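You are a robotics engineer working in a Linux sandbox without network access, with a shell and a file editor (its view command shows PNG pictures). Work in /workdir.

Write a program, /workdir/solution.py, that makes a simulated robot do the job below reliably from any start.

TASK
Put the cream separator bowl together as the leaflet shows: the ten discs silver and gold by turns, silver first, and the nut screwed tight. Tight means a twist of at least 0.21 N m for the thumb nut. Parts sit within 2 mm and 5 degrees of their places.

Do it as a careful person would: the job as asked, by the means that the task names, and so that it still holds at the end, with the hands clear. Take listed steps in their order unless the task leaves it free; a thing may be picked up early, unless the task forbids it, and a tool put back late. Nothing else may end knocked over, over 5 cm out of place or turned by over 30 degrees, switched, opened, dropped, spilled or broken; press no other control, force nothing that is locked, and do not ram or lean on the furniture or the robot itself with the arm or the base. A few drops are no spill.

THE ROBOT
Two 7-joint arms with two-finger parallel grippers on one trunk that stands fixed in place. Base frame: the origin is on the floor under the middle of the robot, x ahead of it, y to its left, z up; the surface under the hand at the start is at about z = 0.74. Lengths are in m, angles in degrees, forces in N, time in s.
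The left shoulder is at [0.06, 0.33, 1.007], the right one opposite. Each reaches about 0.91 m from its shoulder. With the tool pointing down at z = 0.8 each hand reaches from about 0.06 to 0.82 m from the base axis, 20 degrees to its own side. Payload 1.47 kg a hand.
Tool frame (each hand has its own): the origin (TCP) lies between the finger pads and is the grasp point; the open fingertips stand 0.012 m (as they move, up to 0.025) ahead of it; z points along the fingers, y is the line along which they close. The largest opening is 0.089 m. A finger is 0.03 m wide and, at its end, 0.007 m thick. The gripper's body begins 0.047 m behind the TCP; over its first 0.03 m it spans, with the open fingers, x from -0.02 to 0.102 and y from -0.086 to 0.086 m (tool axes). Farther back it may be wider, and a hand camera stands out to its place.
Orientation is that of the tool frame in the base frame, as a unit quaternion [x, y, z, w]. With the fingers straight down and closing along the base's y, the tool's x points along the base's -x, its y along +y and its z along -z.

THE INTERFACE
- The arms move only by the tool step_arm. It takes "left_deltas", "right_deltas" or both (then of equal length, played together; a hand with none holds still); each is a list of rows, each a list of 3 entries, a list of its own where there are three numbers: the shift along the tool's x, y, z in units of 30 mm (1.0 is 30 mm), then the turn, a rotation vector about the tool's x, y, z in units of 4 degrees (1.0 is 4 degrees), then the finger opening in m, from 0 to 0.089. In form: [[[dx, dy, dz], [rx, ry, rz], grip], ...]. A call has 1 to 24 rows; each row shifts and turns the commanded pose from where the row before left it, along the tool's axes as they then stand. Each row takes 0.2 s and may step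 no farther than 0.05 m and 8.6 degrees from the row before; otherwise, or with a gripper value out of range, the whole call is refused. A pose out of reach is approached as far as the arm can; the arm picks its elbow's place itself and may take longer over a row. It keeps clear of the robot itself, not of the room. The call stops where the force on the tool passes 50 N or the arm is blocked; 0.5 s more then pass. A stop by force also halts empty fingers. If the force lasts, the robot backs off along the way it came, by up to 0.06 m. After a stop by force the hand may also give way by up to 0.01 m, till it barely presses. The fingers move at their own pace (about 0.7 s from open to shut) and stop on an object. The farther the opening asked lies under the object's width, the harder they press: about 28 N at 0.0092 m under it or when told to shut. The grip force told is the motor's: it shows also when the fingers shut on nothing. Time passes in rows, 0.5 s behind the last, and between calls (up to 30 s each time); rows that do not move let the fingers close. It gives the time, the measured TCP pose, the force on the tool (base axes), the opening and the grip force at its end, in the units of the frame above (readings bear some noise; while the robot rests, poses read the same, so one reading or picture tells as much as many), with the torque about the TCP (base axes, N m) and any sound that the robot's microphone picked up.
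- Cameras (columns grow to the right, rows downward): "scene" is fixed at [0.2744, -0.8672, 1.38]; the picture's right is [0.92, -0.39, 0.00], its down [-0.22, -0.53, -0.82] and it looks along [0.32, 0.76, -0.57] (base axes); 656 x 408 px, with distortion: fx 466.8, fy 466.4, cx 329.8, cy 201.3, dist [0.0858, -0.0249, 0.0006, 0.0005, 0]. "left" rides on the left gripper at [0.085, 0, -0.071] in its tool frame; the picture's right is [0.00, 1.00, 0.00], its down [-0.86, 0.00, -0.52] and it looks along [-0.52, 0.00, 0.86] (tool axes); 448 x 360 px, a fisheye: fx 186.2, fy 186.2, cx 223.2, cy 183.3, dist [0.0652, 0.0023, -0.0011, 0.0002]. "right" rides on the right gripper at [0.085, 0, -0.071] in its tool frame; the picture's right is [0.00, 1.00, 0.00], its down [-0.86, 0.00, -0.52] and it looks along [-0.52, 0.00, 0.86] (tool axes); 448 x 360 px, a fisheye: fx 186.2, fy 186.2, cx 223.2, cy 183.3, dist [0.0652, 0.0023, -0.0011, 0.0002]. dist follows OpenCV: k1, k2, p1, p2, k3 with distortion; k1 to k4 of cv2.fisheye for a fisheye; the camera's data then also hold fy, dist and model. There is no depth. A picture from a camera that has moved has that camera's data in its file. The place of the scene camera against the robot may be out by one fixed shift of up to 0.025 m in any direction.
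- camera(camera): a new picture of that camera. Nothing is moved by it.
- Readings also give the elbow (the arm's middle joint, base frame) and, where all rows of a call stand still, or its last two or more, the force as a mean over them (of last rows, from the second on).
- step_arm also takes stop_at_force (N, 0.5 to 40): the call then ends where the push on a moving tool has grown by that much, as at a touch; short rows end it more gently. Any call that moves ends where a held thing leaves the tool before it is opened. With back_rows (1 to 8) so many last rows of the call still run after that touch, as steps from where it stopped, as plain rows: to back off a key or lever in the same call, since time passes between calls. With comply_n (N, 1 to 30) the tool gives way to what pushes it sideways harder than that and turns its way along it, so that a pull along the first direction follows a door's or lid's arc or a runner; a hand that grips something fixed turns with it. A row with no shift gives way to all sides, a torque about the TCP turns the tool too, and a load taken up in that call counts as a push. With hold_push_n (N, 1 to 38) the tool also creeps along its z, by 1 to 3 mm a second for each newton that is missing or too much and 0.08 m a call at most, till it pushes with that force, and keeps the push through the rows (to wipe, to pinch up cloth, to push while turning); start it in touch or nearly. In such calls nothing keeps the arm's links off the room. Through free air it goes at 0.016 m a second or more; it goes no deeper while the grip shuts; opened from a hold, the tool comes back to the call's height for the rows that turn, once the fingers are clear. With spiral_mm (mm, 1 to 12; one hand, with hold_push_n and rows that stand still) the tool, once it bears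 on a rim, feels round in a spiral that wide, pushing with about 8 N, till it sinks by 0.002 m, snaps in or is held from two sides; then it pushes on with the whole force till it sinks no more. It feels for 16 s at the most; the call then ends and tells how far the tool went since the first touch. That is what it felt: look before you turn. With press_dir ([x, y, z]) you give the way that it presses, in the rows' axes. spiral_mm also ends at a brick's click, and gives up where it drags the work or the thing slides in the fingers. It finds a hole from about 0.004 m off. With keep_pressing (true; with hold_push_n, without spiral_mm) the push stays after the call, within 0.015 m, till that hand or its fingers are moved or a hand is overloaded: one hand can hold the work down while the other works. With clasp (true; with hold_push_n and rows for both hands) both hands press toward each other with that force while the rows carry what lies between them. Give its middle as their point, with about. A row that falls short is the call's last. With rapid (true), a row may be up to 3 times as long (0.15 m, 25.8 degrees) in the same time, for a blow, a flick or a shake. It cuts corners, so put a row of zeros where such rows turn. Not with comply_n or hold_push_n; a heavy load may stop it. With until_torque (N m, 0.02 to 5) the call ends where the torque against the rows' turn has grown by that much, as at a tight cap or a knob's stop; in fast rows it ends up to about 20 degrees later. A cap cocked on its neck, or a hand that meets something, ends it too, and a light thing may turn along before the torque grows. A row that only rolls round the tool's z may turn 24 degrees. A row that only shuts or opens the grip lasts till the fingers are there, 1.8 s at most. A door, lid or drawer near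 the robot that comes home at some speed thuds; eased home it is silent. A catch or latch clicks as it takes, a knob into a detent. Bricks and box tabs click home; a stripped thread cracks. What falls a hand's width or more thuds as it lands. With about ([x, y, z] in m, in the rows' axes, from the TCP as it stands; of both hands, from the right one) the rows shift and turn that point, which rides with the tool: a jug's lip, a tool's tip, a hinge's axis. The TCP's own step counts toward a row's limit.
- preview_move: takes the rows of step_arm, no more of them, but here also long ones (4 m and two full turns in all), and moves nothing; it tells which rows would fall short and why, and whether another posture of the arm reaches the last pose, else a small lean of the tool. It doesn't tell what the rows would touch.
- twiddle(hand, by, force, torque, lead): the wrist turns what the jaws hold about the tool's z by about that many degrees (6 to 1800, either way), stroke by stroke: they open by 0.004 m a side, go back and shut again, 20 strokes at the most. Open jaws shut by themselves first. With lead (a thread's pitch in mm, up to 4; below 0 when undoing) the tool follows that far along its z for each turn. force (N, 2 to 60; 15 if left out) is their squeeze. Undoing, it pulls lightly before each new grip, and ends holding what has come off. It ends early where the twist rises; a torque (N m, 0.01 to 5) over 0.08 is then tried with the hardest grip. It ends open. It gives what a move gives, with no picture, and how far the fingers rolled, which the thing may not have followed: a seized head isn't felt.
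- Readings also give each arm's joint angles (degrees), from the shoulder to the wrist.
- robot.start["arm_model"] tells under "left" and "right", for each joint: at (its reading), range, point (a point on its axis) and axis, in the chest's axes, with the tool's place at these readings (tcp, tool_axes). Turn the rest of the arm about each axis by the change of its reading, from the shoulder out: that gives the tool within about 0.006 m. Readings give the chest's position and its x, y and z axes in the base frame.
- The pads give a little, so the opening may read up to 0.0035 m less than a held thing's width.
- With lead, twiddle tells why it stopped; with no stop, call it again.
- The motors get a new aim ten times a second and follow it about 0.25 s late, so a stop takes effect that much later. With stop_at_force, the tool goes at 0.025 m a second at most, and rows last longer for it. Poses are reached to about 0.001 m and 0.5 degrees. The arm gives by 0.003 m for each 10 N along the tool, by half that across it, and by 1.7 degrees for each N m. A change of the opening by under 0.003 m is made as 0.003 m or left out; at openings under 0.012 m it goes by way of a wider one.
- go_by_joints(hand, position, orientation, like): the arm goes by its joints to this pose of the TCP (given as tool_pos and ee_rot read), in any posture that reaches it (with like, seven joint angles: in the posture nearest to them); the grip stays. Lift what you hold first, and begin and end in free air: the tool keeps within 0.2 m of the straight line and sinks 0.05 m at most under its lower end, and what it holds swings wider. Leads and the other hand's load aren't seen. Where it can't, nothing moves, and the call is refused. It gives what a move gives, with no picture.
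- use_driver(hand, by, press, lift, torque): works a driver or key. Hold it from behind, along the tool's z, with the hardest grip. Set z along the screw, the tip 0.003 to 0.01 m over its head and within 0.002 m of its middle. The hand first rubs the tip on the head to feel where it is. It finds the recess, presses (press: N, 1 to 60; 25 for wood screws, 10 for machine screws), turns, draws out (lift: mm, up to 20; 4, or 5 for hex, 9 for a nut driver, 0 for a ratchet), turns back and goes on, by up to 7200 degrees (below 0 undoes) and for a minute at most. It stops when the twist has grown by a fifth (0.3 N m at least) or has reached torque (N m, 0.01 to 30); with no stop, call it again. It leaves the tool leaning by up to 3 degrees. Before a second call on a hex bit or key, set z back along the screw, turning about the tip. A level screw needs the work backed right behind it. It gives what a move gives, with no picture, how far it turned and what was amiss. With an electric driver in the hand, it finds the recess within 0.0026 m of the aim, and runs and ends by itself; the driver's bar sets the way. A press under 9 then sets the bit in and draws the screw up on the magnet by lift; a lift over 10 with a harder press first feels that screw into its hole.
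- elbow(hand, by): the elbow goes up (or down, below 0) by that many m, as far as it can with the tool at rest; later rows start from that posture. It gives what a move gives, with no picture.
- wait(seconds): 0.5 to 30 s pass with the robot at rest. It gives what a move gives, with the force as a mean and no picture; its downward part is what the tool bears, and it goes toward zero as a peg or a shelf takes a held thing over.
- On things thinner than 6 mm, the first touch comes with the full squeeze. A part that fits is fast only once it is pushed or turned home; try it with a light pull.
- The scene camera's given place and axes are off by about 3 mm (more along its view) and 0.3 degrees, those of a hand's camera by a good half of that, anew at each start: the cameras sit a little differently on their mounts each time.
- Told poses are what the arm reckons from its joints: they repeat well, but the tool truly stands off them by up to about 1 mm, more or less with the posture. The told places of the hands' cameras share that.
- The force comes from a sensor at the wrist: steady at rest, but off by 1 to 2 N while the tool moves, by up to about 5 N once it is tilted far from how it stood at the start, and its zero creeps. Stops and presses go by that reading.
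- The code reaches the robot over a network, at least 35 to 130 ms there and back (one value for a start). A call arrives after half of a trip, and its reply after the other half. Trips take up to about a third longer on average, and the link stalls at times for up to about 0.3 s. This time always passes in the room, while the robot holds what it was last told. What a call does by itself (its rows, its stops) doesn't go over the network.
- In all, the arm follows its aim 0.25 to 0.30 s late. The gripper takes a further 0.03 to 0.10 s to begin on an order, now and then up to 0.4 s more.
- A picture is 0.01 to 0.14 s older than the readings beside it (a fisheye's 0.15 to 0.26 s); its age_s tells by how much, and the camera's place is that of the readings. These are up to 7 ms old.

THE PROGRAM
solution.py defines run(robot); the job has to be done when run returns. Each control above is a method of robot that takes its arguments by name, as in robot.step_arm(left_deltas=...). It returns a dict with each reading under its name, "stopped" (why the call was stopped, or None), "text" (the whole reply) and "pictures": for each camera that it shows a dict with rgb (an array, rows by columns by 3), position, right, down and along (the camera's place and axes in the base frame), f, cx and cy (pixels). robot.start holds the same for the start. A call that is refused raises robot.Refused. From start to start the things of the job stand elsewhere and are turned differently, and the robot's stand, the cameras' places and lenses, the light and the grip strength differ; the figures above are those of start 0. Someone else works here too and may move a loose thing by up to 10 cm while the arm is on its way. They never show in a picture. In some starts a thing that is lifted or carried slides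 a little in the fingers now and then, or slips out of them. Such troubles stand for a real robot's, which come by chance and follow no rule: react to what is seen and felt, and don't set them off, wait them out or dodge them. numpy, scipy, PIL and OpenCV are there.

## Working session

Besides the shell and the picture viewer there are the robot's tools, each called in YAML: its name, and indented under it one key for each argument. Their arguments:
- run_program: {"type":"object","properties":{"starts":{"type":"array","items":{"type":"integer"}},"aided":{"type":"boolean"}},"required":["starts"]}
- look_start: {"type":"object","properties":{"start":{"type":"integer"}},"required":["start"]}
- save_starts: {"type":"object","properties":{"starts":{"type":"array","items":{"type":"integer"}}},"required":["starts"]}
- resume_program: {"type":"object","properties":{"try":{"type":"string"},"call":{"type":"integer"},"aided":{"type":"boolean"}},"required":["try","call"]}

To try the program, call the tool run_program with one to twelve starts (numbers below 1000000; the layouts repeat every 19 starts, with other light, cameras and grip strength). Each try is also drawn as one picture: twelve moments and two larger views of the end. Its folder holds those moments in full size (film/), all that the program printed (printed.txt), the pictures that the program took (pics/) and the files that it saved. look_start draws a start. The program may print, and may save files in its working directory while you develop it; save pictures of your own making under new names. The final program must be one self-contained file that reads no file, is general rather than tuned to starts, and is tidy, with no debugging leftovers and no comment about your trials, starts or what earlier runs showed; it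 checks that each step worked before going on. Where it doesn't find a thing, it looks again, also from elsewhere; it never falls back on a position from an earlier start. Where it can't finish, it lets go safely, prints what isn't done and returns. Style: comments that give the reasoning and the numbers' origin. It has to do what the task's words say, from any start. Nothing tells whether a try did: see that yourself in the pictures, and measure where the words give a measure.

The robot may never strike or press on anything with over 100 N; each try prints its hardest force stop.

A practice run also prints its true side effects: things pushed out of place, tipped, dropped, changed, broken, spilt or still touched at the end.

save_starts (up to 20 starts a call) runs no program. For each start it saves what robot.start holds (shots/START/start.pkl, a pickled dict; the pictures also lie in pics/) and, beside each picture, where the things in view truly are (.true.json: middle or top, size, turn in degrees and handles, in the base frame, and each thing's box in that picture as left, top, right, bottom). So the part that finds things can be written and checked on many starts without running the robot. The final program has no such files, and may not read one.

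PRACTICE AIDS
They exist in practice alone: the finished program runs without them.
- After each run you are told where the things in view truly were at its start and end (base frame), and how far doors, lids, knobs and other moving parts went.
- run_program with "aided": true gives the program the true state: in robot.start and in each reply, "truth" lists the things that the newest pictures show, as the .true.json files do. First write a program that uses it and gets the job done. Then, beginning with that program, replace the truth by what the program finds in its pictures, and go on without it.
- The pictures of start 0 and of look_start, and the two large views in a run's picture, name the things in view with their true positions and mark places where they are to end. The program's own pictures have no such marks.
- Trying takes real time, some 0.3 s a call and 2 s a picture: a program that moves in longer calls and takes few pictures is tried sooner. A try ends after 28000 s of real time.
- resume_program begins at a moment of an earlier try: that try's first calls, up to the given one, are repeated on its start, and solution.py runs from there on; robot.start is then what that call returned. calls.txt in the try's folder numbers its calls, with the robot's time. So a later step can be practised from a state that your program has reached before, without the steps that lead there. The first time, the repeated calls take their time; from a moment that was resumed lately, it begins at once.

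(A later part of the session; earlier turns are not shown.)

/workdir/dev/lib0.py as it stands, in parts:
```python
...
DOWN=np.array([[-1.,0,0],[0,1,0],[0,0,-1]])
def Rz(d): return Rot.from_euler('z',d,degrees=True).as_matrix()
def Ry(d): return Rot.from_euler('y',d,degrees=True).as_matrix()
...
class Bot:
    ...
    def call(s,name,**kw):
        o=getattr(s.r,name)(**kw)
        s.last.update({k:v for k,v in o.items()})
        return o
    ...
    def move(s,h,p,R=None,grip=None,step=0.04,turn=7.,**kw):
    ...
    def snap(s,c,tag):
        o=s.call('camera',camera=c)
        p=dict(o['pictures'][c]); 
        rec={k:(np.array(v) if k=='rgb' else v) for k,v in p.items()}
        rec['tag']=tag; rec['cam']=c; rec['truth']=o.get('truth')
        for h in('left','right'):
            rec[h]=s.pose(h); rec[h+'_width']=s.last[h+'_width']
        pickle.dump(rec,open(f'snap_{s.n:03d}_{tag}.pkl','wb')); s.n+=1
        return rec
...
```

View /workdir/v/a.png

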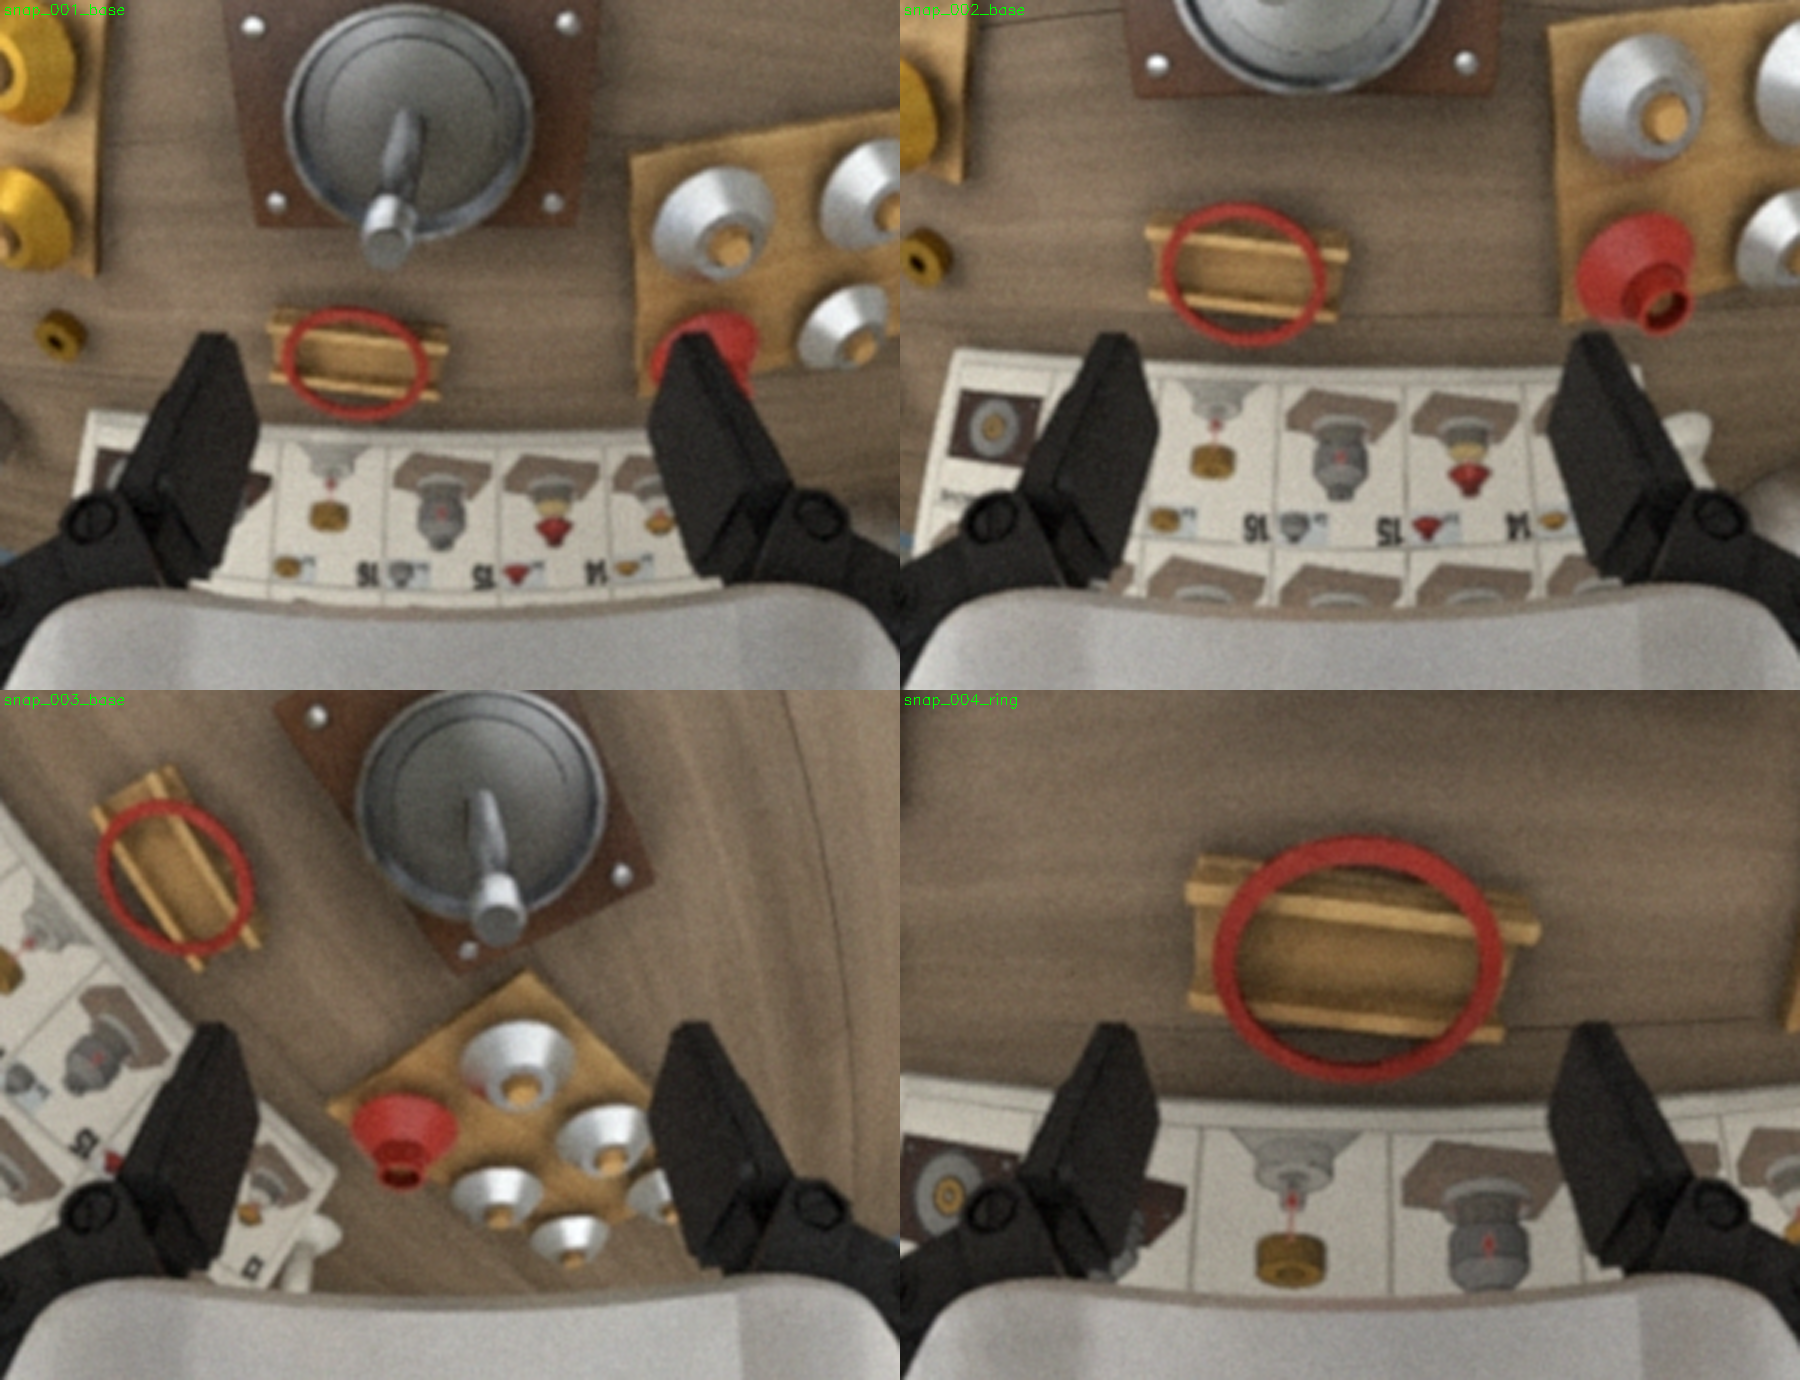

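View /workdir/v/b.png

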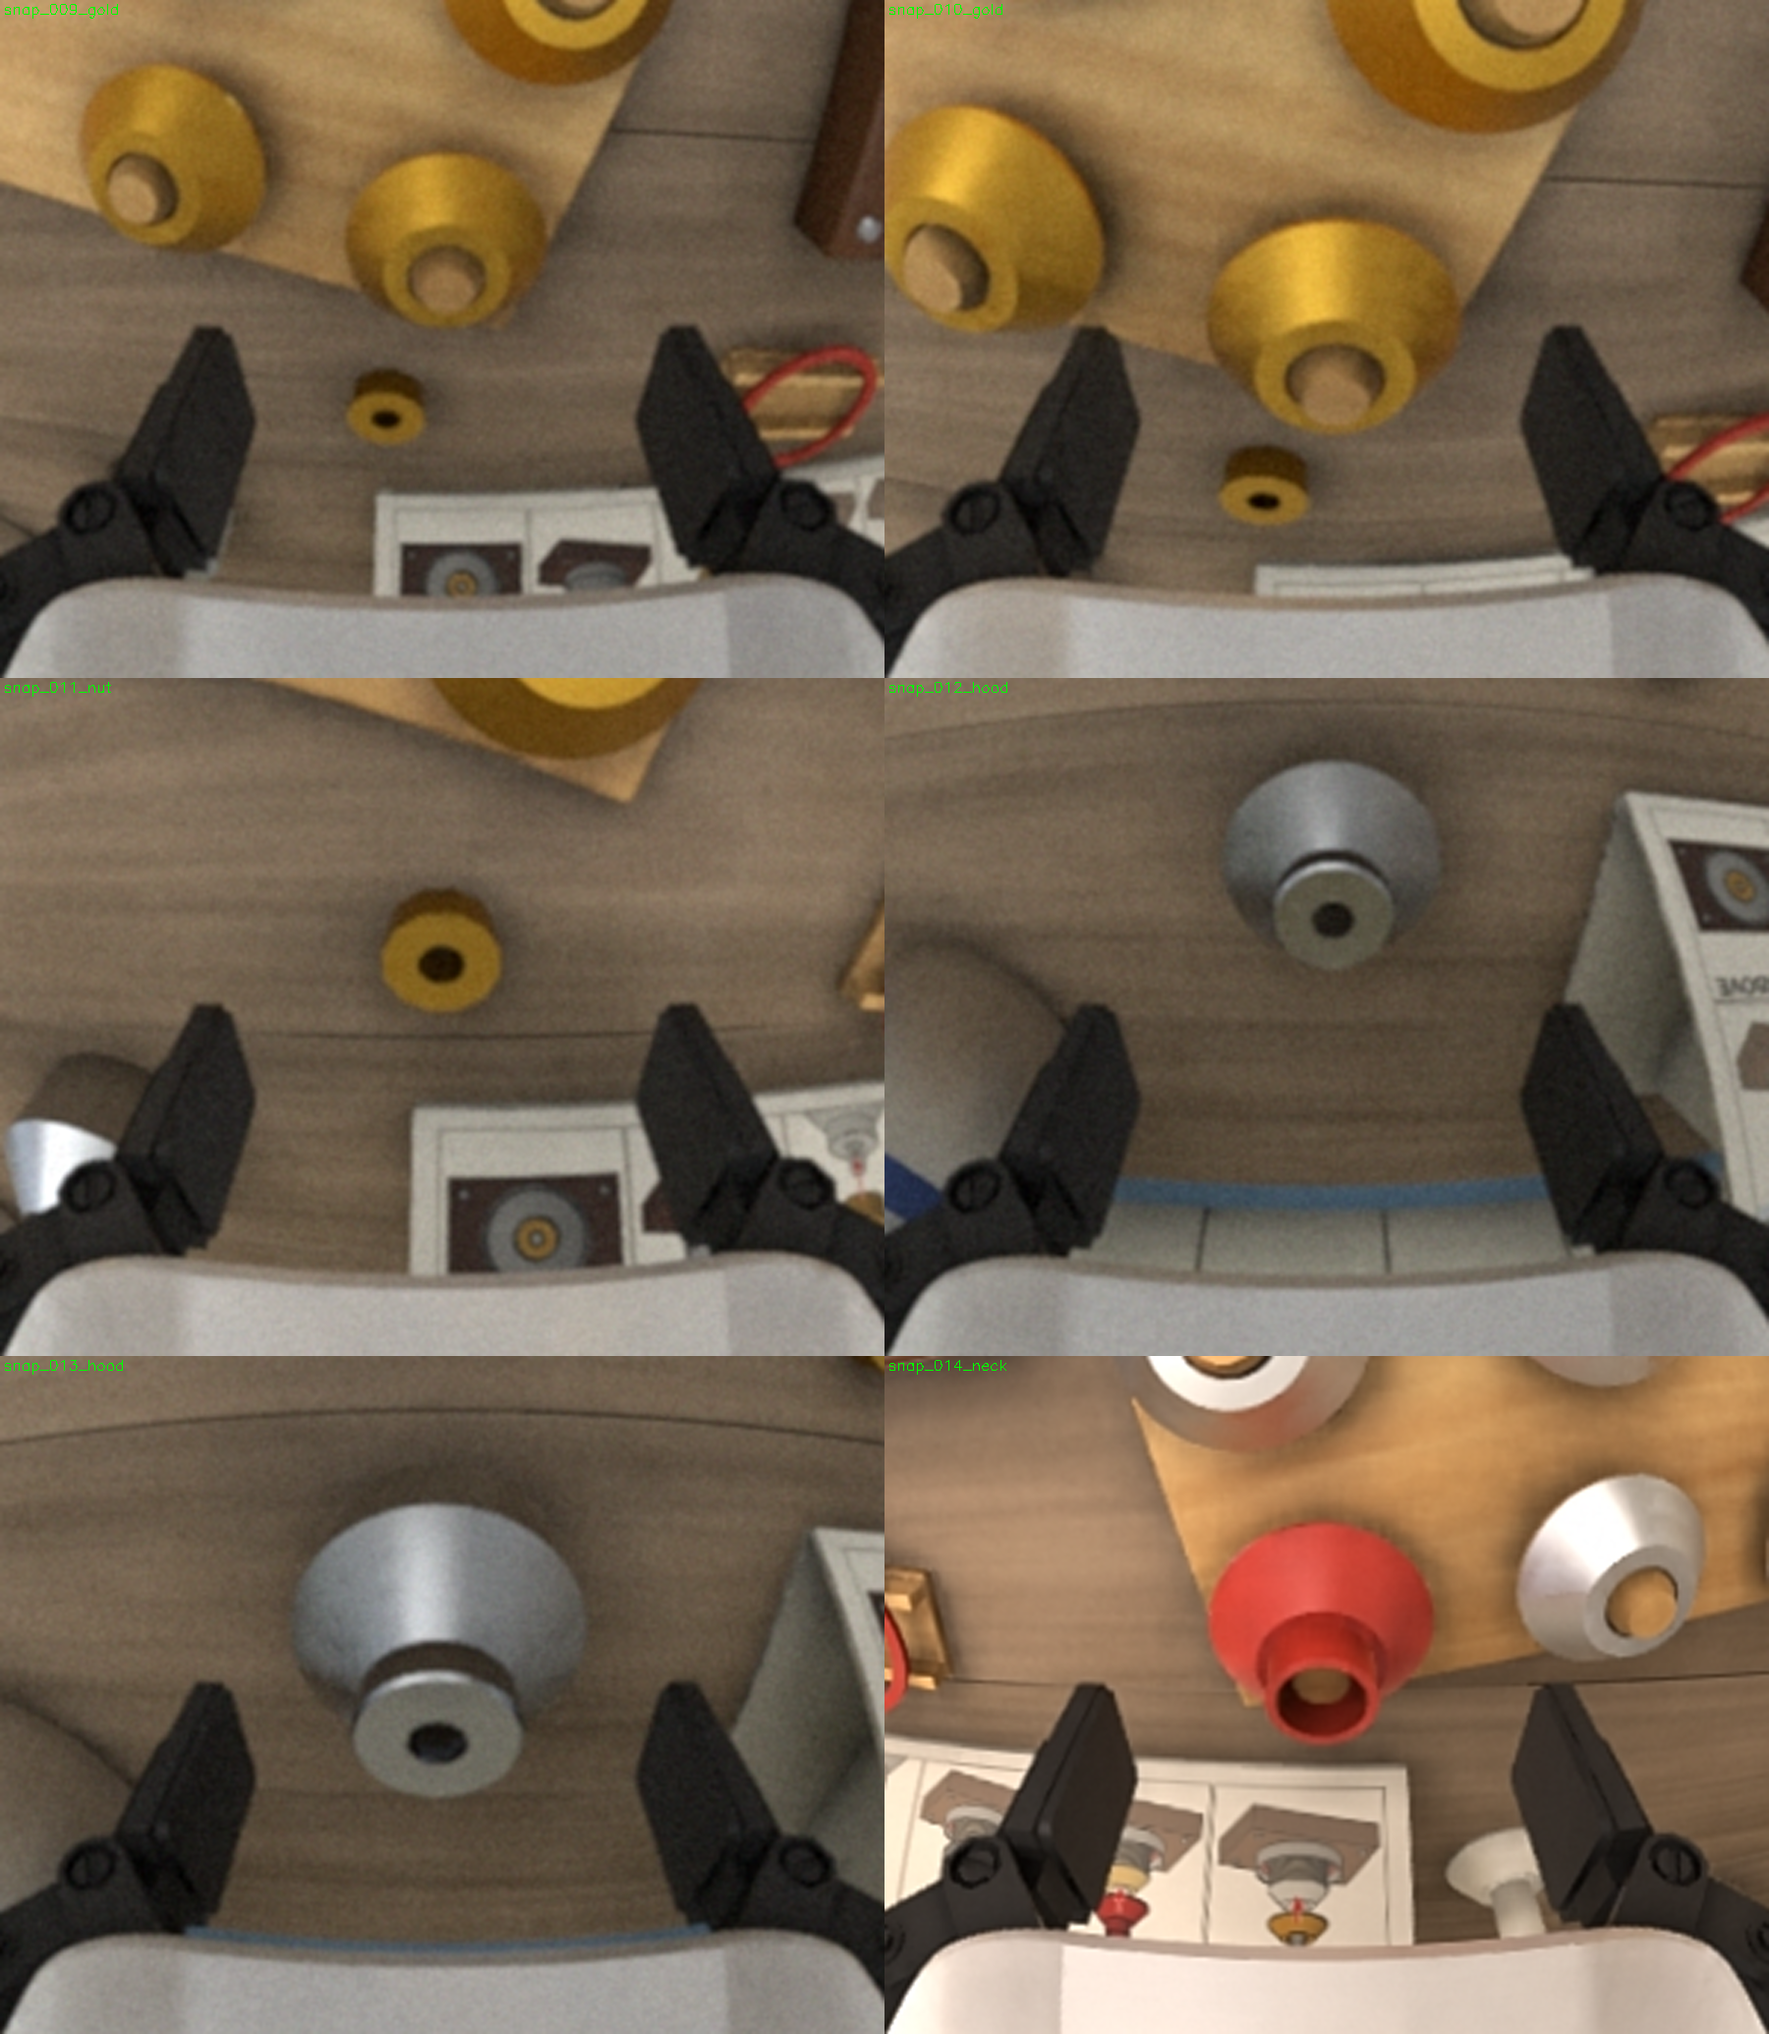

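View /workdir/v/c.png

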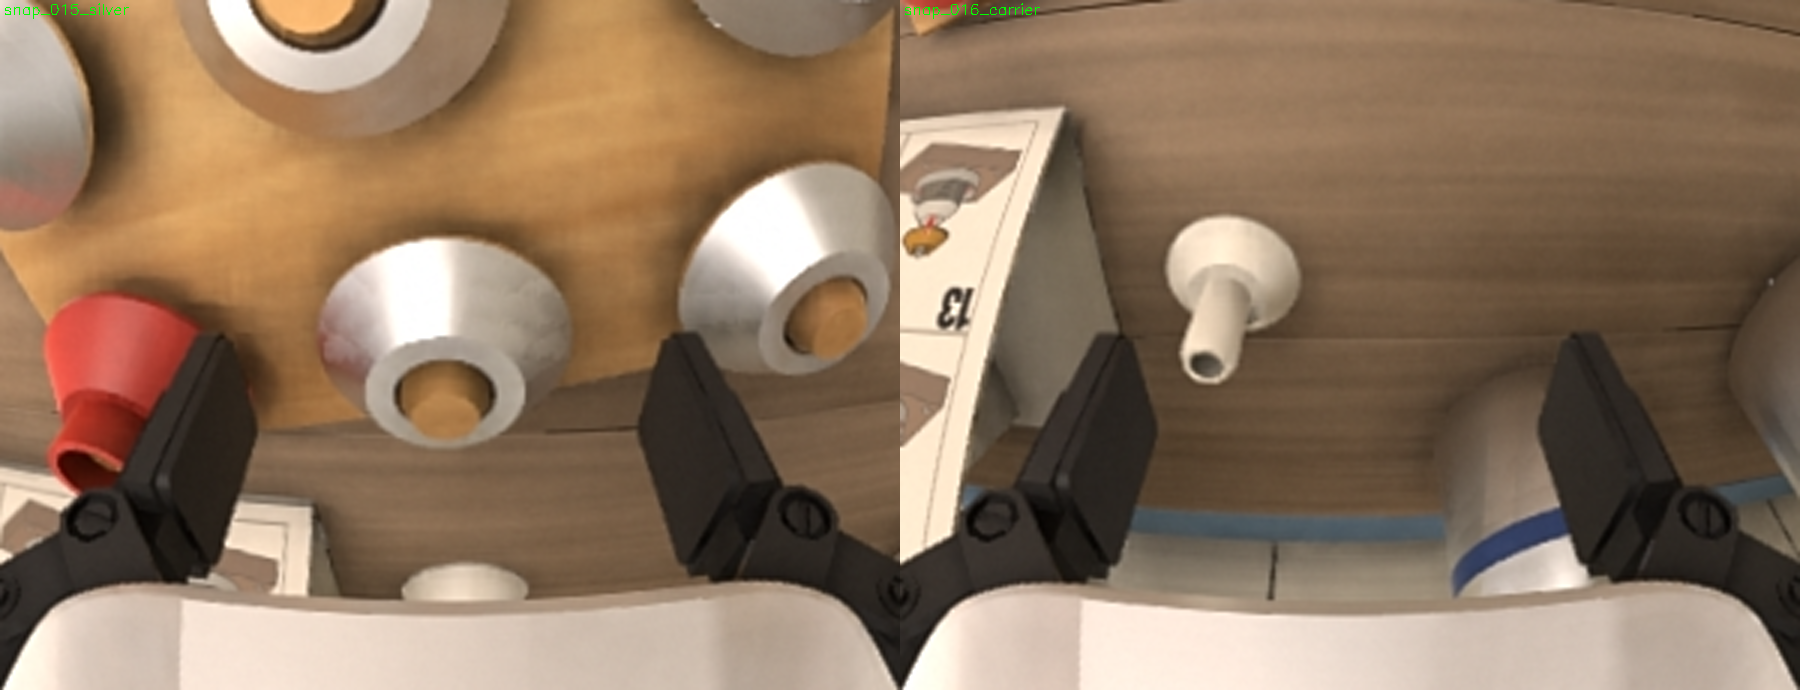

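View /workdir/v/d.png

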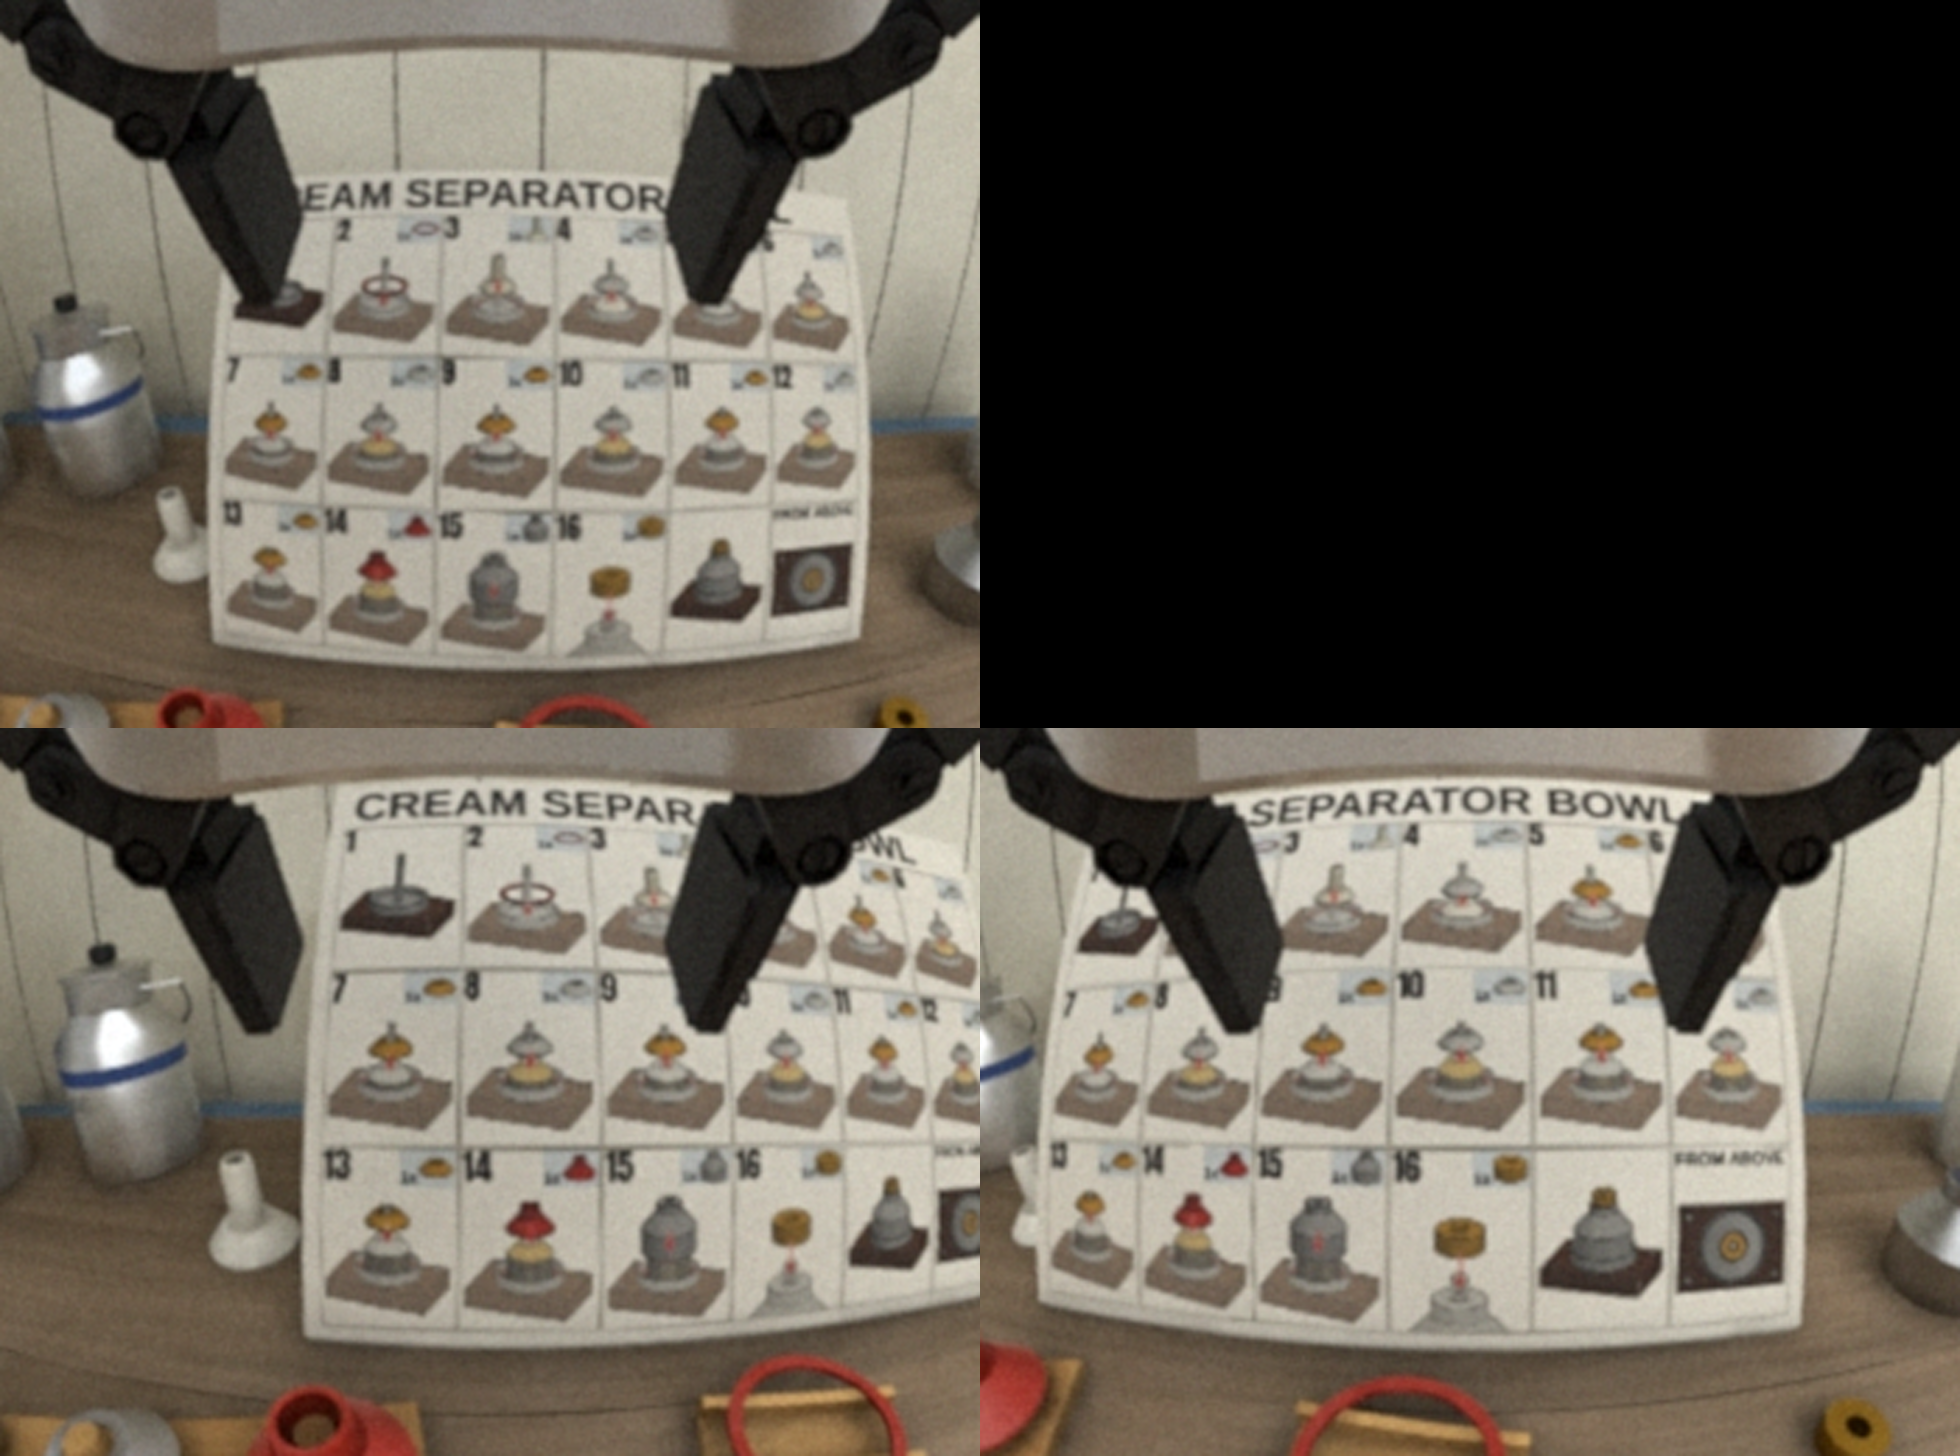

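```bash
cd /workdir; cat > dev/cam.py <<'E'
import numpy as np, cv2, pickle, glob
from scipy.spatial.transform import Rotation as Rot
from scipy.optimize import least_squares
from scipy import ndimage as ndi
class Cam:
    def __init__(s,p):
        s.p=p; s.rgb=p['rgb']; s.o=np.array(p['position'],float)
        A=np.array([p['right'],p['down'],p['along']],float).T
        u,_,v=np.linalg.svd(A); s.A=u@v
        s.f=np.array([p['f'],p['fy']]); s.c=np.array([p['cx'],p['cy']]); s.k=np.array(p['dist']); s.fish=p['model']=='fisheye'
    def proj(s,P,d=None):
        X=(np.asarray(P,float)-s.o)@s.A
        if d is not None: X=(X-d[:3])@Rot.from_rotvec(d[3:]).as_matrix()
        if s.fish:
            r=np.hypot(X[...,0],X[...,1])+1e-12; t=np.arctan2(r,X[...,2]); t2=t*t; k=s.k
            g=t*(1+t2*(k[0]+t2*(k[1]+t2*(k[2]+t2*k[3]))))/r
            return X[...,:2]*g[...,None]*s.f+s.c
        x,y=X[...,0]/X[...,2],X[...,1]/X[...,2]; r2=x*x+y*y;k=s.k
        g=1+r2*(k[0]+r2*(k[1]+r2*k[4]))
        return np.stack([x*g+2*k[2]*x*y+k[3]*(r2+2*x*x),y*g+k[2]*(r2+2*y*y)+2*k[3]*x*y],-1)*s.f+s.c
    def ray(s,uv):
        uv=np.asarray(uv,float).reshape(-1,1,2); K=np.array([[s.f[0],0,s.c[0]],[0,s.f[1],s.c[1]],[0,0,1]])
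        n=(cv2.fisheye.undistortPoints(uv,K,s.k) if s.fish else cv2.undistortPoints(uv,K,s.k)).reshape(-1,2)
        v=np.c_[n,np.ones(len(n))]@s.A.T
        return v/np.linalg.norm(v,axis=1)[:,None]
    def hit(s,uv,z):
        v=s.ray(uv); return s.o+v*((z-s.o[2])/v[:,2])[:,None]
    def plane(s,z,cx,cy,half,res):
        g=np.arange(-half,half,res); X,Y=np.meshgrid(cx-g,cy-g,indexing='ij')
        uv=s.proj(np.stack([X,Y,X*0+z],-1)).astype(np.float32)
        return cv2.remap(s.rgb,uv[...,0],uv[...,1],cv2.INTER_CUBIC)
    def side(s,cx,cy,z0,z1,half,res):
        # picture laid on the vertical plane through the axis, facing the camera
        n=s.o[:2]-[cx,cy]; n/=np.linalg.norm(n); t=np.array([-n[1],n[0]])
        Z,U=np.meshgrid(np.arange(z1,z0,-res),np.arange(-half,half,res),indexing='ij')
        uv=s.proj(np.stack([cx+U*t[0],cy+U*t[1],Z],-1)).astype(np.float32)
        return cv2.remap(s.rgb,uv[...,0],uv[...,1],cv2.INTER_CUBIC)
def tri(cs,uvs):
    M=np.zeros((3,3));b=np.zeros(3)
    for c,uv in zip(cs,uvs):
        v=c.ray(uv)[0];Q=np.eye(3)-np.outer(v,v);M+=Q;b+=Q@c.o
    P=np.linalg.solve(M,b); return P,[np.round(c.proj(P)-uv,1) for c,uv in zip(cs,uvs)]
def load(pat): return [Cam(pickle.load(open(f,'rb'))) for f in sorted(glob.glob(pat))]
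def circ(x,y,z,r,n=90):
    a=np.arange(n)*2*np.pi/n
    return np.stack([x+r*np.cos(a),y+r*np.sin(a),z+0*a],-1)
E
cd dev; python3 - <<'E'
from cam import *
C=load('../runs/002_start0/snap_*')
def uv(x,y,ox=0,oy=0): return np.array([(x-ox+.5)/3-.5+74,(y-oy+.5)/3-.5+100])
sc=lambda x,y:np.array([(x+.5)/5-.5+230,(y+.5)/5-.5+60])
print('tip',tri([C[1],C[3],C[5]],[uv(387,243),uv(499,921,0,690),sc(290,648)]))
print('foot',tri([C[1],C[3],C[5]],[uv(409,124),uv(482,803,0,690),sc(298,810)]))
print('screw',tri([C[1],C[2],C[3]],[uv(277,202),uv(1157,65,900),uv(317,717,0,690)]))
print('screw',tri([C[1],C[2],C[3]],[uv(553,202),uv(1465,62,900),uv(469,949,0,690)]))
print('screw',tri([C[1],C[3]],[uv(568,23),uv(622,875,0,690)]))
print(C[1].hit([uv(285,120),uv(535,120),uv(410,3),uv(410,243)],0.778))
print(C[3].hit([uv(357,805,0,690),uv(607,805,0,690),uv(482,688,0,690),uv(482,923,0,690)],0.778))
for z in(0.83,0.88,0.94): print(C[5].hit([sc(855,45),sc(1460,425)],z))
print(C[5].hit([sc(565,565),sc(995,1092),sc(1390,972)],0.74))
E
```

```text
Traceback (most recent call last):
  File "<stdin>", line 2, in <module>
  File "/workdir/dev/cam.py", line 43, in load
    def load(pat): return [Cam(pickle.load(open(f,'rb'))) for f in sorted(glob.glob(pat))]
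                           ~~~^^^^^^^^^^^^^^^^^^^^^^^^^^^
  File "/workdir/dev/cam.py", line 8, in __init__
    A=np.array([p['right'],p['down'],p['along']],float).T
      ~~~~~~~~^^^^^^^^^^^^^^^^^^^^^^^^^^^^^^^^^^^^^^^^^
ValueError: setting an array element with a sequence. The requested array has an inhomogeneous shape after 1 dimensions. The detected shape was (3,) + inhomogeneous part.
```

```bash
cd /workdir/dev; sed -i "s/rec\[h\]=s.pose(h)/rec[h+'_pose']=s.pose(h)/" lib0.py; cat >> cam.py <<'E'
import json
def loadpng(f):
    p=json.load(open(f[:-4]+'.json')); p['rgb']=cv2.imread(f)[...,::-1].copy(); return Cam(p)
E
python3 - <<'E'
from cam import *
C=[loadpng(f) for f in sorted(glob.glob('../runs/002_start0/pics/*.png'))[3:]]
def uv(x,y,ox=0,oy=0): return np.array([(x-ox+.5)/3-.5+74,(y-oy+.5)/3-.5+100])
sc=lambda x,y:np.array([(x+.5)/5-.5+230,(y+.5)/5-.5+60])
print('tip',tri([C[1],C[3],C[5]],[uv(387,243),uv(499,921,0,690),sc(290,648)]))
print('foot',tri([C[1],C[3],C[5]],[uv(409,124),uv(482,803,0,690),sc(298,810)]))
print('screw',tri([C[1],C[2],C[3]],[uv(277,202),uv(1157,65,900),uv(317,717,0,690)]))
print('screw',tri([C[1],C[2],C[3]],[uv(553,202),uv(1465,62,900),uv(469,949,0,690)]))
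print('screw',tri([C[1],C[3]],[uv(568,23),uv(622,875,0,690)]))
print(C[1].hit([uv(285,120),uv(535,120),uv(410,3),uv(410,243)],0.778))
print(C[3].hit([uv(357,805,0,690),uv(607,805,0,690),uv(482,688,0,690),uv(482,923,0,690)],0.778))
for z in(0.83,0.88,0.94): print(C[5].hit([sc(855,45),sc(1460,425)],z))
print(C[5].hit([sc(565,565),sc(995,1092),sc(1390,972)],0.74))
E
```

```text
tip (array([ 0.50800112, -0.09911743,  0.85549016]), [array([ 0.5, -4.7]), array([ 0.7, -2. ]), array([ 1.7, -1.5])])
foot (array([ 0.50704311, -0.0996618 ,  0.77075458]), [array([-0.1, -3. ]), array([0.6, 0. ]), array([ 1.7, -0.7])])
screw (array([ 0.54622951, -0.15796113,  0.76240677]), [array([-0.2, -0.3]), array([ 0.2, -1.2]), array([-1.3,  0.9])])
screw (array([ 0.54686872, -0.04131475,  0.76157284]), [array([-0.1, -0.4]), array([ 0.1, -0.9]), array([-0.9,  0.6])])
screw (array([ 0.47249471, -0.04207464,  0.76374148]), [array([-0.3, -0.6]), array([-0.3,  0.5])])
[[ 0.50557662 -0.14459204  0.778     ]
 [ 0.50631616 -0.05395797  0.778     ]
 [ 0.46526209 -0.09780017  0.778     ]
 [ 0.55773175 -0.10035583  0.778     ]]
[[ 0.54588526 -0.12425526  0.778     ]
 [ 0.46720402 -0.07959268  0.778     ]
 [ 0.48731272 -0.13766823  0.778     ]
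 [ 0.53041036 -0.05891878  0.778     ]]
[[ 1.1102062   0.4938112   0.83      ]
 [ 1.10584297 -0.10115243  0.83      ]]
[[ 1.03422381  0.37008291  0.88      ]
 [ 1.03025725 -0.17079312  0.88      ]]
[[ 0.94304496  0.22160896  0.94      ]
 [ 0.93955438 -0.25436194  0.94      ]]
[[ 0.71157444  0.08422735  0.74      ]
 [ 0.70488641 -0.3355597   0.74      ]
 [ 0.89058955 -0.33701524  0.74      ]]
```

```bash
cd /workdir; cat > dev/e2.py <<'E'
def q(R): return Rot.from_matrix(R).as_quat().tolist()
def run(robot):
    b=Bot(robot)
    def gj(h,p,R,like):
        o=b.call('go_by_joints',hand=h,position=list(p),orientation=q(R),like=like); print(h,'GJ',o['t'],o[h+'_tool_pos'],o[h+'_joint angles'],o['stopped'])
    gj('left',[0.42,0.33,1.0],Rz(45)@DOWN,[0,0,0,100,0,80,-135])
    gj('right',[0.42,-0.33,1.0],Rz(-45)@DOWN,[0,0,0,100,0,80,-135])
    h='left'
    b.move(h,[0.38,0.30,0.80])
    for w in (0.089,0.075,0.06,0.045,0.032,0.018,0.0):
        b.move(h,[0.38,0.30,0.775],grip=w)
        o=b.call('step_arm',left_deltas=[[[0,0,0],[0,0,0],w]]*3)
        o=b.call('step_arm',left_deltas=[[[0,0,0.05],[0,0,0],w]]*20,stop_at_force=3)
        print('touch',w,o['stopped'],o['t'],o['left_tool_pos'],o['left_ft_force'],o['left_width'])
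        o=b.call('wait',seconds=0.5); print('   ',o['left_tool_pos'],o['left_ft_force'])
        b.move(h,[0.38,0.30,0.775]); b.snap(h,'w%d'%(w*1000))
    b.move(h,[0.38,0.30,0.93],grip=0.089)
    def side(h,c,z,yaw,d=0.04,tilt=35,tag='side',hi=0.92):
        R=Rz(yaw)@Ry(-tilt)@DOWN; p=np.array([c[0],c[1],z])-Rz(yaw)@[d,0,0]
        b.move(h,[p[0],p[1],hi],R); b.move(h,p,R); b.snap(h,tag); b.move(h,[p[0],p[1],hi],R)
    B=[0.508,-0.0995]
    side(h,B,0.83,0,tag='base'); side(h,B,0.80,0,0.06,tag='base'); side(h,B,0.85,-15,0.03,tag='base')
    for yaw in (0,40,80):
        R=Rz(yaw)@DOWN
        b.move(h,np.r_[B,0.90]+Rz(yaw)@[0.0,0,0],R); b.snap(h,'top')
        b.move(h,np.r_[B,0.89]+Rz(yaw)@[0.06,0,0],R); b.snap(h,'top')
    side(h,[0.522,0.203],0.795,20,0.02,tag='silver')
    side(h,[0.642,0.054],0.83,10,0.0,tag='neck',tilt=25)
    side(h,[0.801,0.147],0.82,10,0.04,tag='carrier',tilt=25)
    side(h,[0.648,-0.135],0.83,-60,0.0,tag='ring',tilt=15)
    b.move(h,[0.42,0.33,1.0],Rz(45)@DOWN)
    h='right'
    side(h,[0.737,-0.457],0.81,-35,0.04,tag='hood')
    side(h,[0.644,-0.323],0.80,-10,0.0,tag='nut',tilt=15)
    b.move(h,[0.42,-0.33,1.0],Rz(-45)@DOWN)
E
cat dev/lib0.py dev/e2.py > solution.py
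```

```text
(no output)
```

run_program:
  starts: [0]
  aided: true

```text
start 0: the program ran to its end; ended at 115 s after 96 calls; force stops 0; side effects: none; picture: runs/003_start0/film.png
truly, at the start (base frame, m): rubber ring middle [0.648, -0.135, 0.757], turned -98.0 degrees; disc carrier middle [0.801, 0.147, 0.769], turned 79.0 degrees; silver disc middle [0.522, 0.203, 0.771], turned -77.0 degrees; gold disc middle [0.477, -0.272, 0.771], turned -109.0 degrees; silver disc middle [0.541, 0.12, 0.771], turned -77.0 degrees; gold disc middle [0.448, -0.353, 0.771], turned -109.0 degrees; silver disc middle [0.56, 0.036, 0.771], turned -77.0 degrees; gold disc middle [0.42, -0.434, 0.771], turned -109.0 degrees; silver disc middle [0.604, 0.222, 0.771], turned -77.0 degrees; gold disc middle [0.556, -0.299, 0.771], turned -109.0 degrees; silver disc middle [0.623, 0.138, 0.771], turned -77.0 degrees; gold disc middle [0.528, -0.38, 0.771], turned -109.0 degrees; necked disc middle [0.642, 0.054, 0.777], turned -77.0 degrees; bowl hood middle [0.737, -0.457, 0.775], turned 84.0 degrees; thumb nut middle [0.644, -0.323, 0.747], turned 18.0 degrees; peg board middle [0.488, -0.367, 0.763], turned -109.0 degrees
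truly, at the end (base frame, m): rubber ring middle [0.648, -0.135, 0.757], turned -98.0 degrees; disc carrier middle [0.801, 0.147, 0.769], turned 79.0 degrees; gold disc middle [0.477, -0.272, 0.771], turned -109.0 degrees; silver disc middle [0.541, 0.12, 0.771], turned -77.0 degrees; gold disc middle [0.448, -0.353, 0.771], turned -109.0 degrees; silver disc middle [0.56, 0.036, 0.771], turned -77.0 degrees; gold disc middle [0.42, -0.434, 0.771], turned -109.0 degrees; gold disc middle [0.556, -0.299, 0.771], turned -109.0 degrees; silver disc middle [0.623, 0.138, 0.771], turned -77.0 degrees; gold disc middle [0.528, -0.38, 0.771], turned -109.0 degrees; necked disc middle [0.642, 0.054, 0.777], turned -77.0 degrees; bowl hood middle [0.737, -0.457, 0.775], turned 84.0 degrees; thumb nut middle [0.644, -0.323, 0.747], turned 18.0 degrees; peg board middle [0.488, -0.367, 0.763], turned -109.0 degrees; peg board middle [0.582, 0.129, 0.763], turned -77.0 degrees; ring rest middle [0.648, -0.135, 0.748], turned -98.0 degrees
t 83.4 err mm [-0.8 -0.7  0.1] deg [-0.16  0.24 -0.11] F [-0.2, 0.1, 0.2] w 0.0889 0.1 [36.1, -9.7, -13.8, 143.7, -55.8, 30.3, -92.3]
left t 85.8 err mm [ 0.9  1.5 -0.1] deg [ 0.33 -0.25  0.29] F [-0.3, -0.2, 0.6] w 0.0889 0.1 [34.3, 23.8, -6.2, 100.8, -22.3, 37.9, -125.2]
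left t 87.9 err mm [ 0.3 -1.7 -0.1] deg [-0.05  0.19  0.22] F [-0.2, -0.3, 0.6] w 0.0889 0.1 [34.4, 32.2, -7.1, 103.3, -25.7, 27.5, -119.6]
left t 89.2 err mm [ 0.   0.7 -0.8] deg [-0.14  0.07 -0.39] F [0.1, -0.4, 0.6] w 0.0889 0.0 [34.0, 23.6, -5.9, 101.1, -21.3, 37.5, -126.4]
left t 90.7 err mm [0.9 0.6 1.4] deg [ 0.02 -0.03 -0.01] F [-0.2, -0.4, 0.8] w 0.0889 0.2 [19.9, 38.5, -3.2, 78.2, -14.1, 41.9, -143.5]
left t 92.7 err mm [-1.9 -0.1 -1.9] deg [ 0.02 -0.03 -0.01] F [-0.3, -0.3, 0.8] w 0.0889 0.0 [21.6, 46.2, -6.0, 82.9, -14.8, 29.5, -140.2]
left t 94.0 err mm [-0.4  0.7 -1.5] deg [ 0.01  0.08 -0.01] F [-0.2, -0.3, 0.0] w 0.0889 0.0 [20.1, 38.5, -3.4, 78.7, -14.0, 41.5, -143.5]
left t 97.8 err mm [10.7 20.   2.2] deg [-0.37 -0.95  5.91] F [-0.8, -0.4, 0.6] w 0.0889 0.0 [6.5, 80.5, 98.3, 51.4, -89.5, 86.7, -175.5]
left t 99.4 err mm [ 9.2 19.5 78. ] deg [-0.44 -0.94  5.49] F [-0.4, 0.1, 0.4] w 0.0889 0.0 [5.3, 81.6, 97.5, 53.5, -89.6, 85.3, -175.2]
left t 100.3 err mm [  9.4  19.7 -12. ] deg [-0.44 -0.94  5.49] F [-0.5, 0.2, 0.4] w 0.0889 0.1 [5.3, 81.6, 97.5, 53.4, -89.5, 85.3, -175.2]
left t 104.1 err mm [1.1 0.2 1.1] deg [-0.13  0.32 -0.08] F [0.2, -0.3, -0.1] w 0.0889 0.1 [-80.2, 80.8, 125.8, 126.2, -59.2, 111.9, -80.0]
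right t 106.3 err mm [-0.2 -0.2  0.6] deg [-0.02  0.11 -0.04] F [-0.2, 0.2, -0.4] w 0.0889 0.0 [23.0, 24.6, -32.8, 110.2, -13.6, 18.7, -136.9]
right t 107.5 err mm [ 1.3 -0.1  0.5] deg [ 0.01 -0.16 -0.01] F [0.1, 0.1, -0.1] w 0.0889 0.1 [21.2, 38.4, -31.3, 111.7, -10.5, 4.6, -133.9]
right t 108.9 err mm [-1.4 -0.  -0.6] deg [ 0.02 -0.01  0.11] F [0.0, 0.4, -0.1] w 0.0889 0.1 [24.6, 24.8, -34.4, 110.8, -12.2, 18.0, -137.9]
right t 110.5 err mm [0.6 0.3 0.5] deg [-0.03 -0.   -0.31] F [-0.1, 0.3, -0.4] w 0.0889 0.1 [15.4, 15.2, -14.8, 111.0, 1.2, 39.5, -168.9]
right t 111.9 err mm [ 0.4  0.4 -0.4] deg [ 0.01 -0.11  0.17] F [0.0, 0.2, -0.3] w 0.0889 0.1 [7.2, 27.0, -6.1, 115.9, -0.9, 22.5, -167.3]
right t 113.4 err mm [ 0.  -0.8 -0.4] deg [0.02 0.01 0.17] F [-0.1, 0.1, -0.7] w 0.0889 0.0 [3.6, 14.7, -2.3, 111.3, -3.6, 39.4, -166.3]
right t 115.2 err mm [0.2 1.4 0.6] deg [-0.09 -0.21  0.08] F [0.0, 0.3, -0.6] w 0.0889 0.1 [3.3, -22.6, -2.6, 133.6, -1.2, 68.8, -133.8]
```

```bash
cd /workdir; R=runs/003_start0; grep -A1 -E "GJ|touch" $R/printed.txt | grep -v "^left t\|^--"; ls $R | grep snap | tr '\n' ' '; cd dev; python3 - <<'E'
from cam import *
C=load('../runs/003_start0/snap_*')
ims=[]
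def sd(i,x,y,z0=0.735,z1=0.865):
    im=C[i].side(x,y,z0,z1,0.06,0.00025)[...,::-1].copy()
    for z in np.arange(0.74,0.865,0.01):
        v=int((z1-z)/0.00025); cv2.line(im,(0,v),(12,v),(0,255,0),1); cv2.putText(im,'%d'%round(z*1000),(14,v+4),0,0.35,(0,255,0),1)
    for u in range(0,480,40): cv2.line(im,(u,0),(u,10),(0,255,0),1)
    ims.append(im)
sd(7,.508,-.0995);sd(8,.508,-.0995);sd(9,.508,-.0995);sd(16,.522,.203);sd(17,.642,.054);sd(18,.801,.147);sd(20,.737,-.457);sd(21,.644,-.323)
cv2.imwrite('../v/a.png',np.vstack([np.hstack(ims[:4]),np.hstack(ims[4:])]))
E
```

```text
left GJ 1.2 [0.4196, 0.3309, 1.0005] [32.6, -25.9, -28.2, 133.2, -12.2, 70.5, -124.0] None
right GJ 2.7 [0.4207, -0.3296, 0.9995] [32.9, -25.7, -28.1, 133.2, -12.7, 70.2, -123.3] None
touch 0.089 stopped in row 17 (left hand): the force on the tool changed by as much as was asked; the commanded pose now lies on the row's line, as far along as the tool got 10.6 [0.38, 0.2995, 0.7522] [0.1, 0.2, 1.0] 0.0889
    [0.38, 0.2995, 0.7522] [-0.1, 0.2, 0.9]
touch 0.075 stopped in row 14 (left hand): the force on the tool changed by as much as was asked; the commanded pose now lies on the row's line, as far along as the tool got 18.1 [0.38, 0.2998, 0.7572] [0.0, -0.1, 0.8] 0.0749
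    [0.3799, 0.2999, 0.7572] [0.0, -0.1, 0.9]
touch 0.06 stopped in row 11 (left hand): the force on the tool changed by as much as was asked; the commanded pose now lies on the row's line, as far along as the tool got 25.0 [0.3795, 0.2996, 0.7609] [-0.2, 0.2, 0.5] 0.0598
    [0.3795, 0.2997, 0.7609] [-0.2, -0.1, 0.6]
touch 0.045 stopped in row 9 (left hand): the force on the tool changed by as much as was asked; the commanded pose now lies on the row's line, as far along as the tool got 31.4 [0.3804, 0.2986, 0.7636] [-0.1, 0.0, 0.6] 0.0448
    [0.3805, 0.2987, 0.7636] [-0.1, 0.1, 0.6]
touch 0.032 stopped in row 9 (left hand): the force on the tool changed by as much as was asked; the commanded pose now lies on the row's line, as far along as the tool got 37.9 [0.381, 0.3013, 0.7648] [-0.1, 0.0, 0.9] 0.0318
    [0.3806, 0.3003, 0.7651] [-0.1, 0.1, 0.7]
touch 0.018 stopped in row 9 (left hand): the force on the tool changed by as much as was asked; the commanded pose now lies on the row's line, as far along as the tool got 44.4 [0.3802, 0.2998, 0.7652] [-0.2, 0.3, 0.7] 0.0178
    [0.3802, 0.2998, 0.7652] [-0.2, 0.2, 0.7]
touch 0.0 stopped in row 9 (left hand): the force on the tool changed by as much as was asked; the commanded pose now lies on the row's line, as far along as the tool got 51.0 [0.3803, 0.3001, 0.7641] [0.0, 0.0, 0.2] 0.0
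    [0.3802, 0.3001, 0.7641] [-0.1, 0.0, 0.3]
snap_000_w89.pkl snap_001_w75.pkl snap_002_w60.pkl snap_003_w45.pkl snap_004_w32.pkl snap_005_w18.pkl snap_006_w0.pkl snap_007_base.pkl snap_008_base.pkl snap_009_base.pkl snap_010_top.pkl snap_011_top.pkl snap_012_top.pkl snap_013_top.pkl snap_014_top.pkl snap_015_top.pkl snap_016_silver.pkl snap_017_neck.pkl snap_018_carrier.pkl snap_019_ring.pkl snap_020_hood.pkl snap_021_nut.pkl 
```

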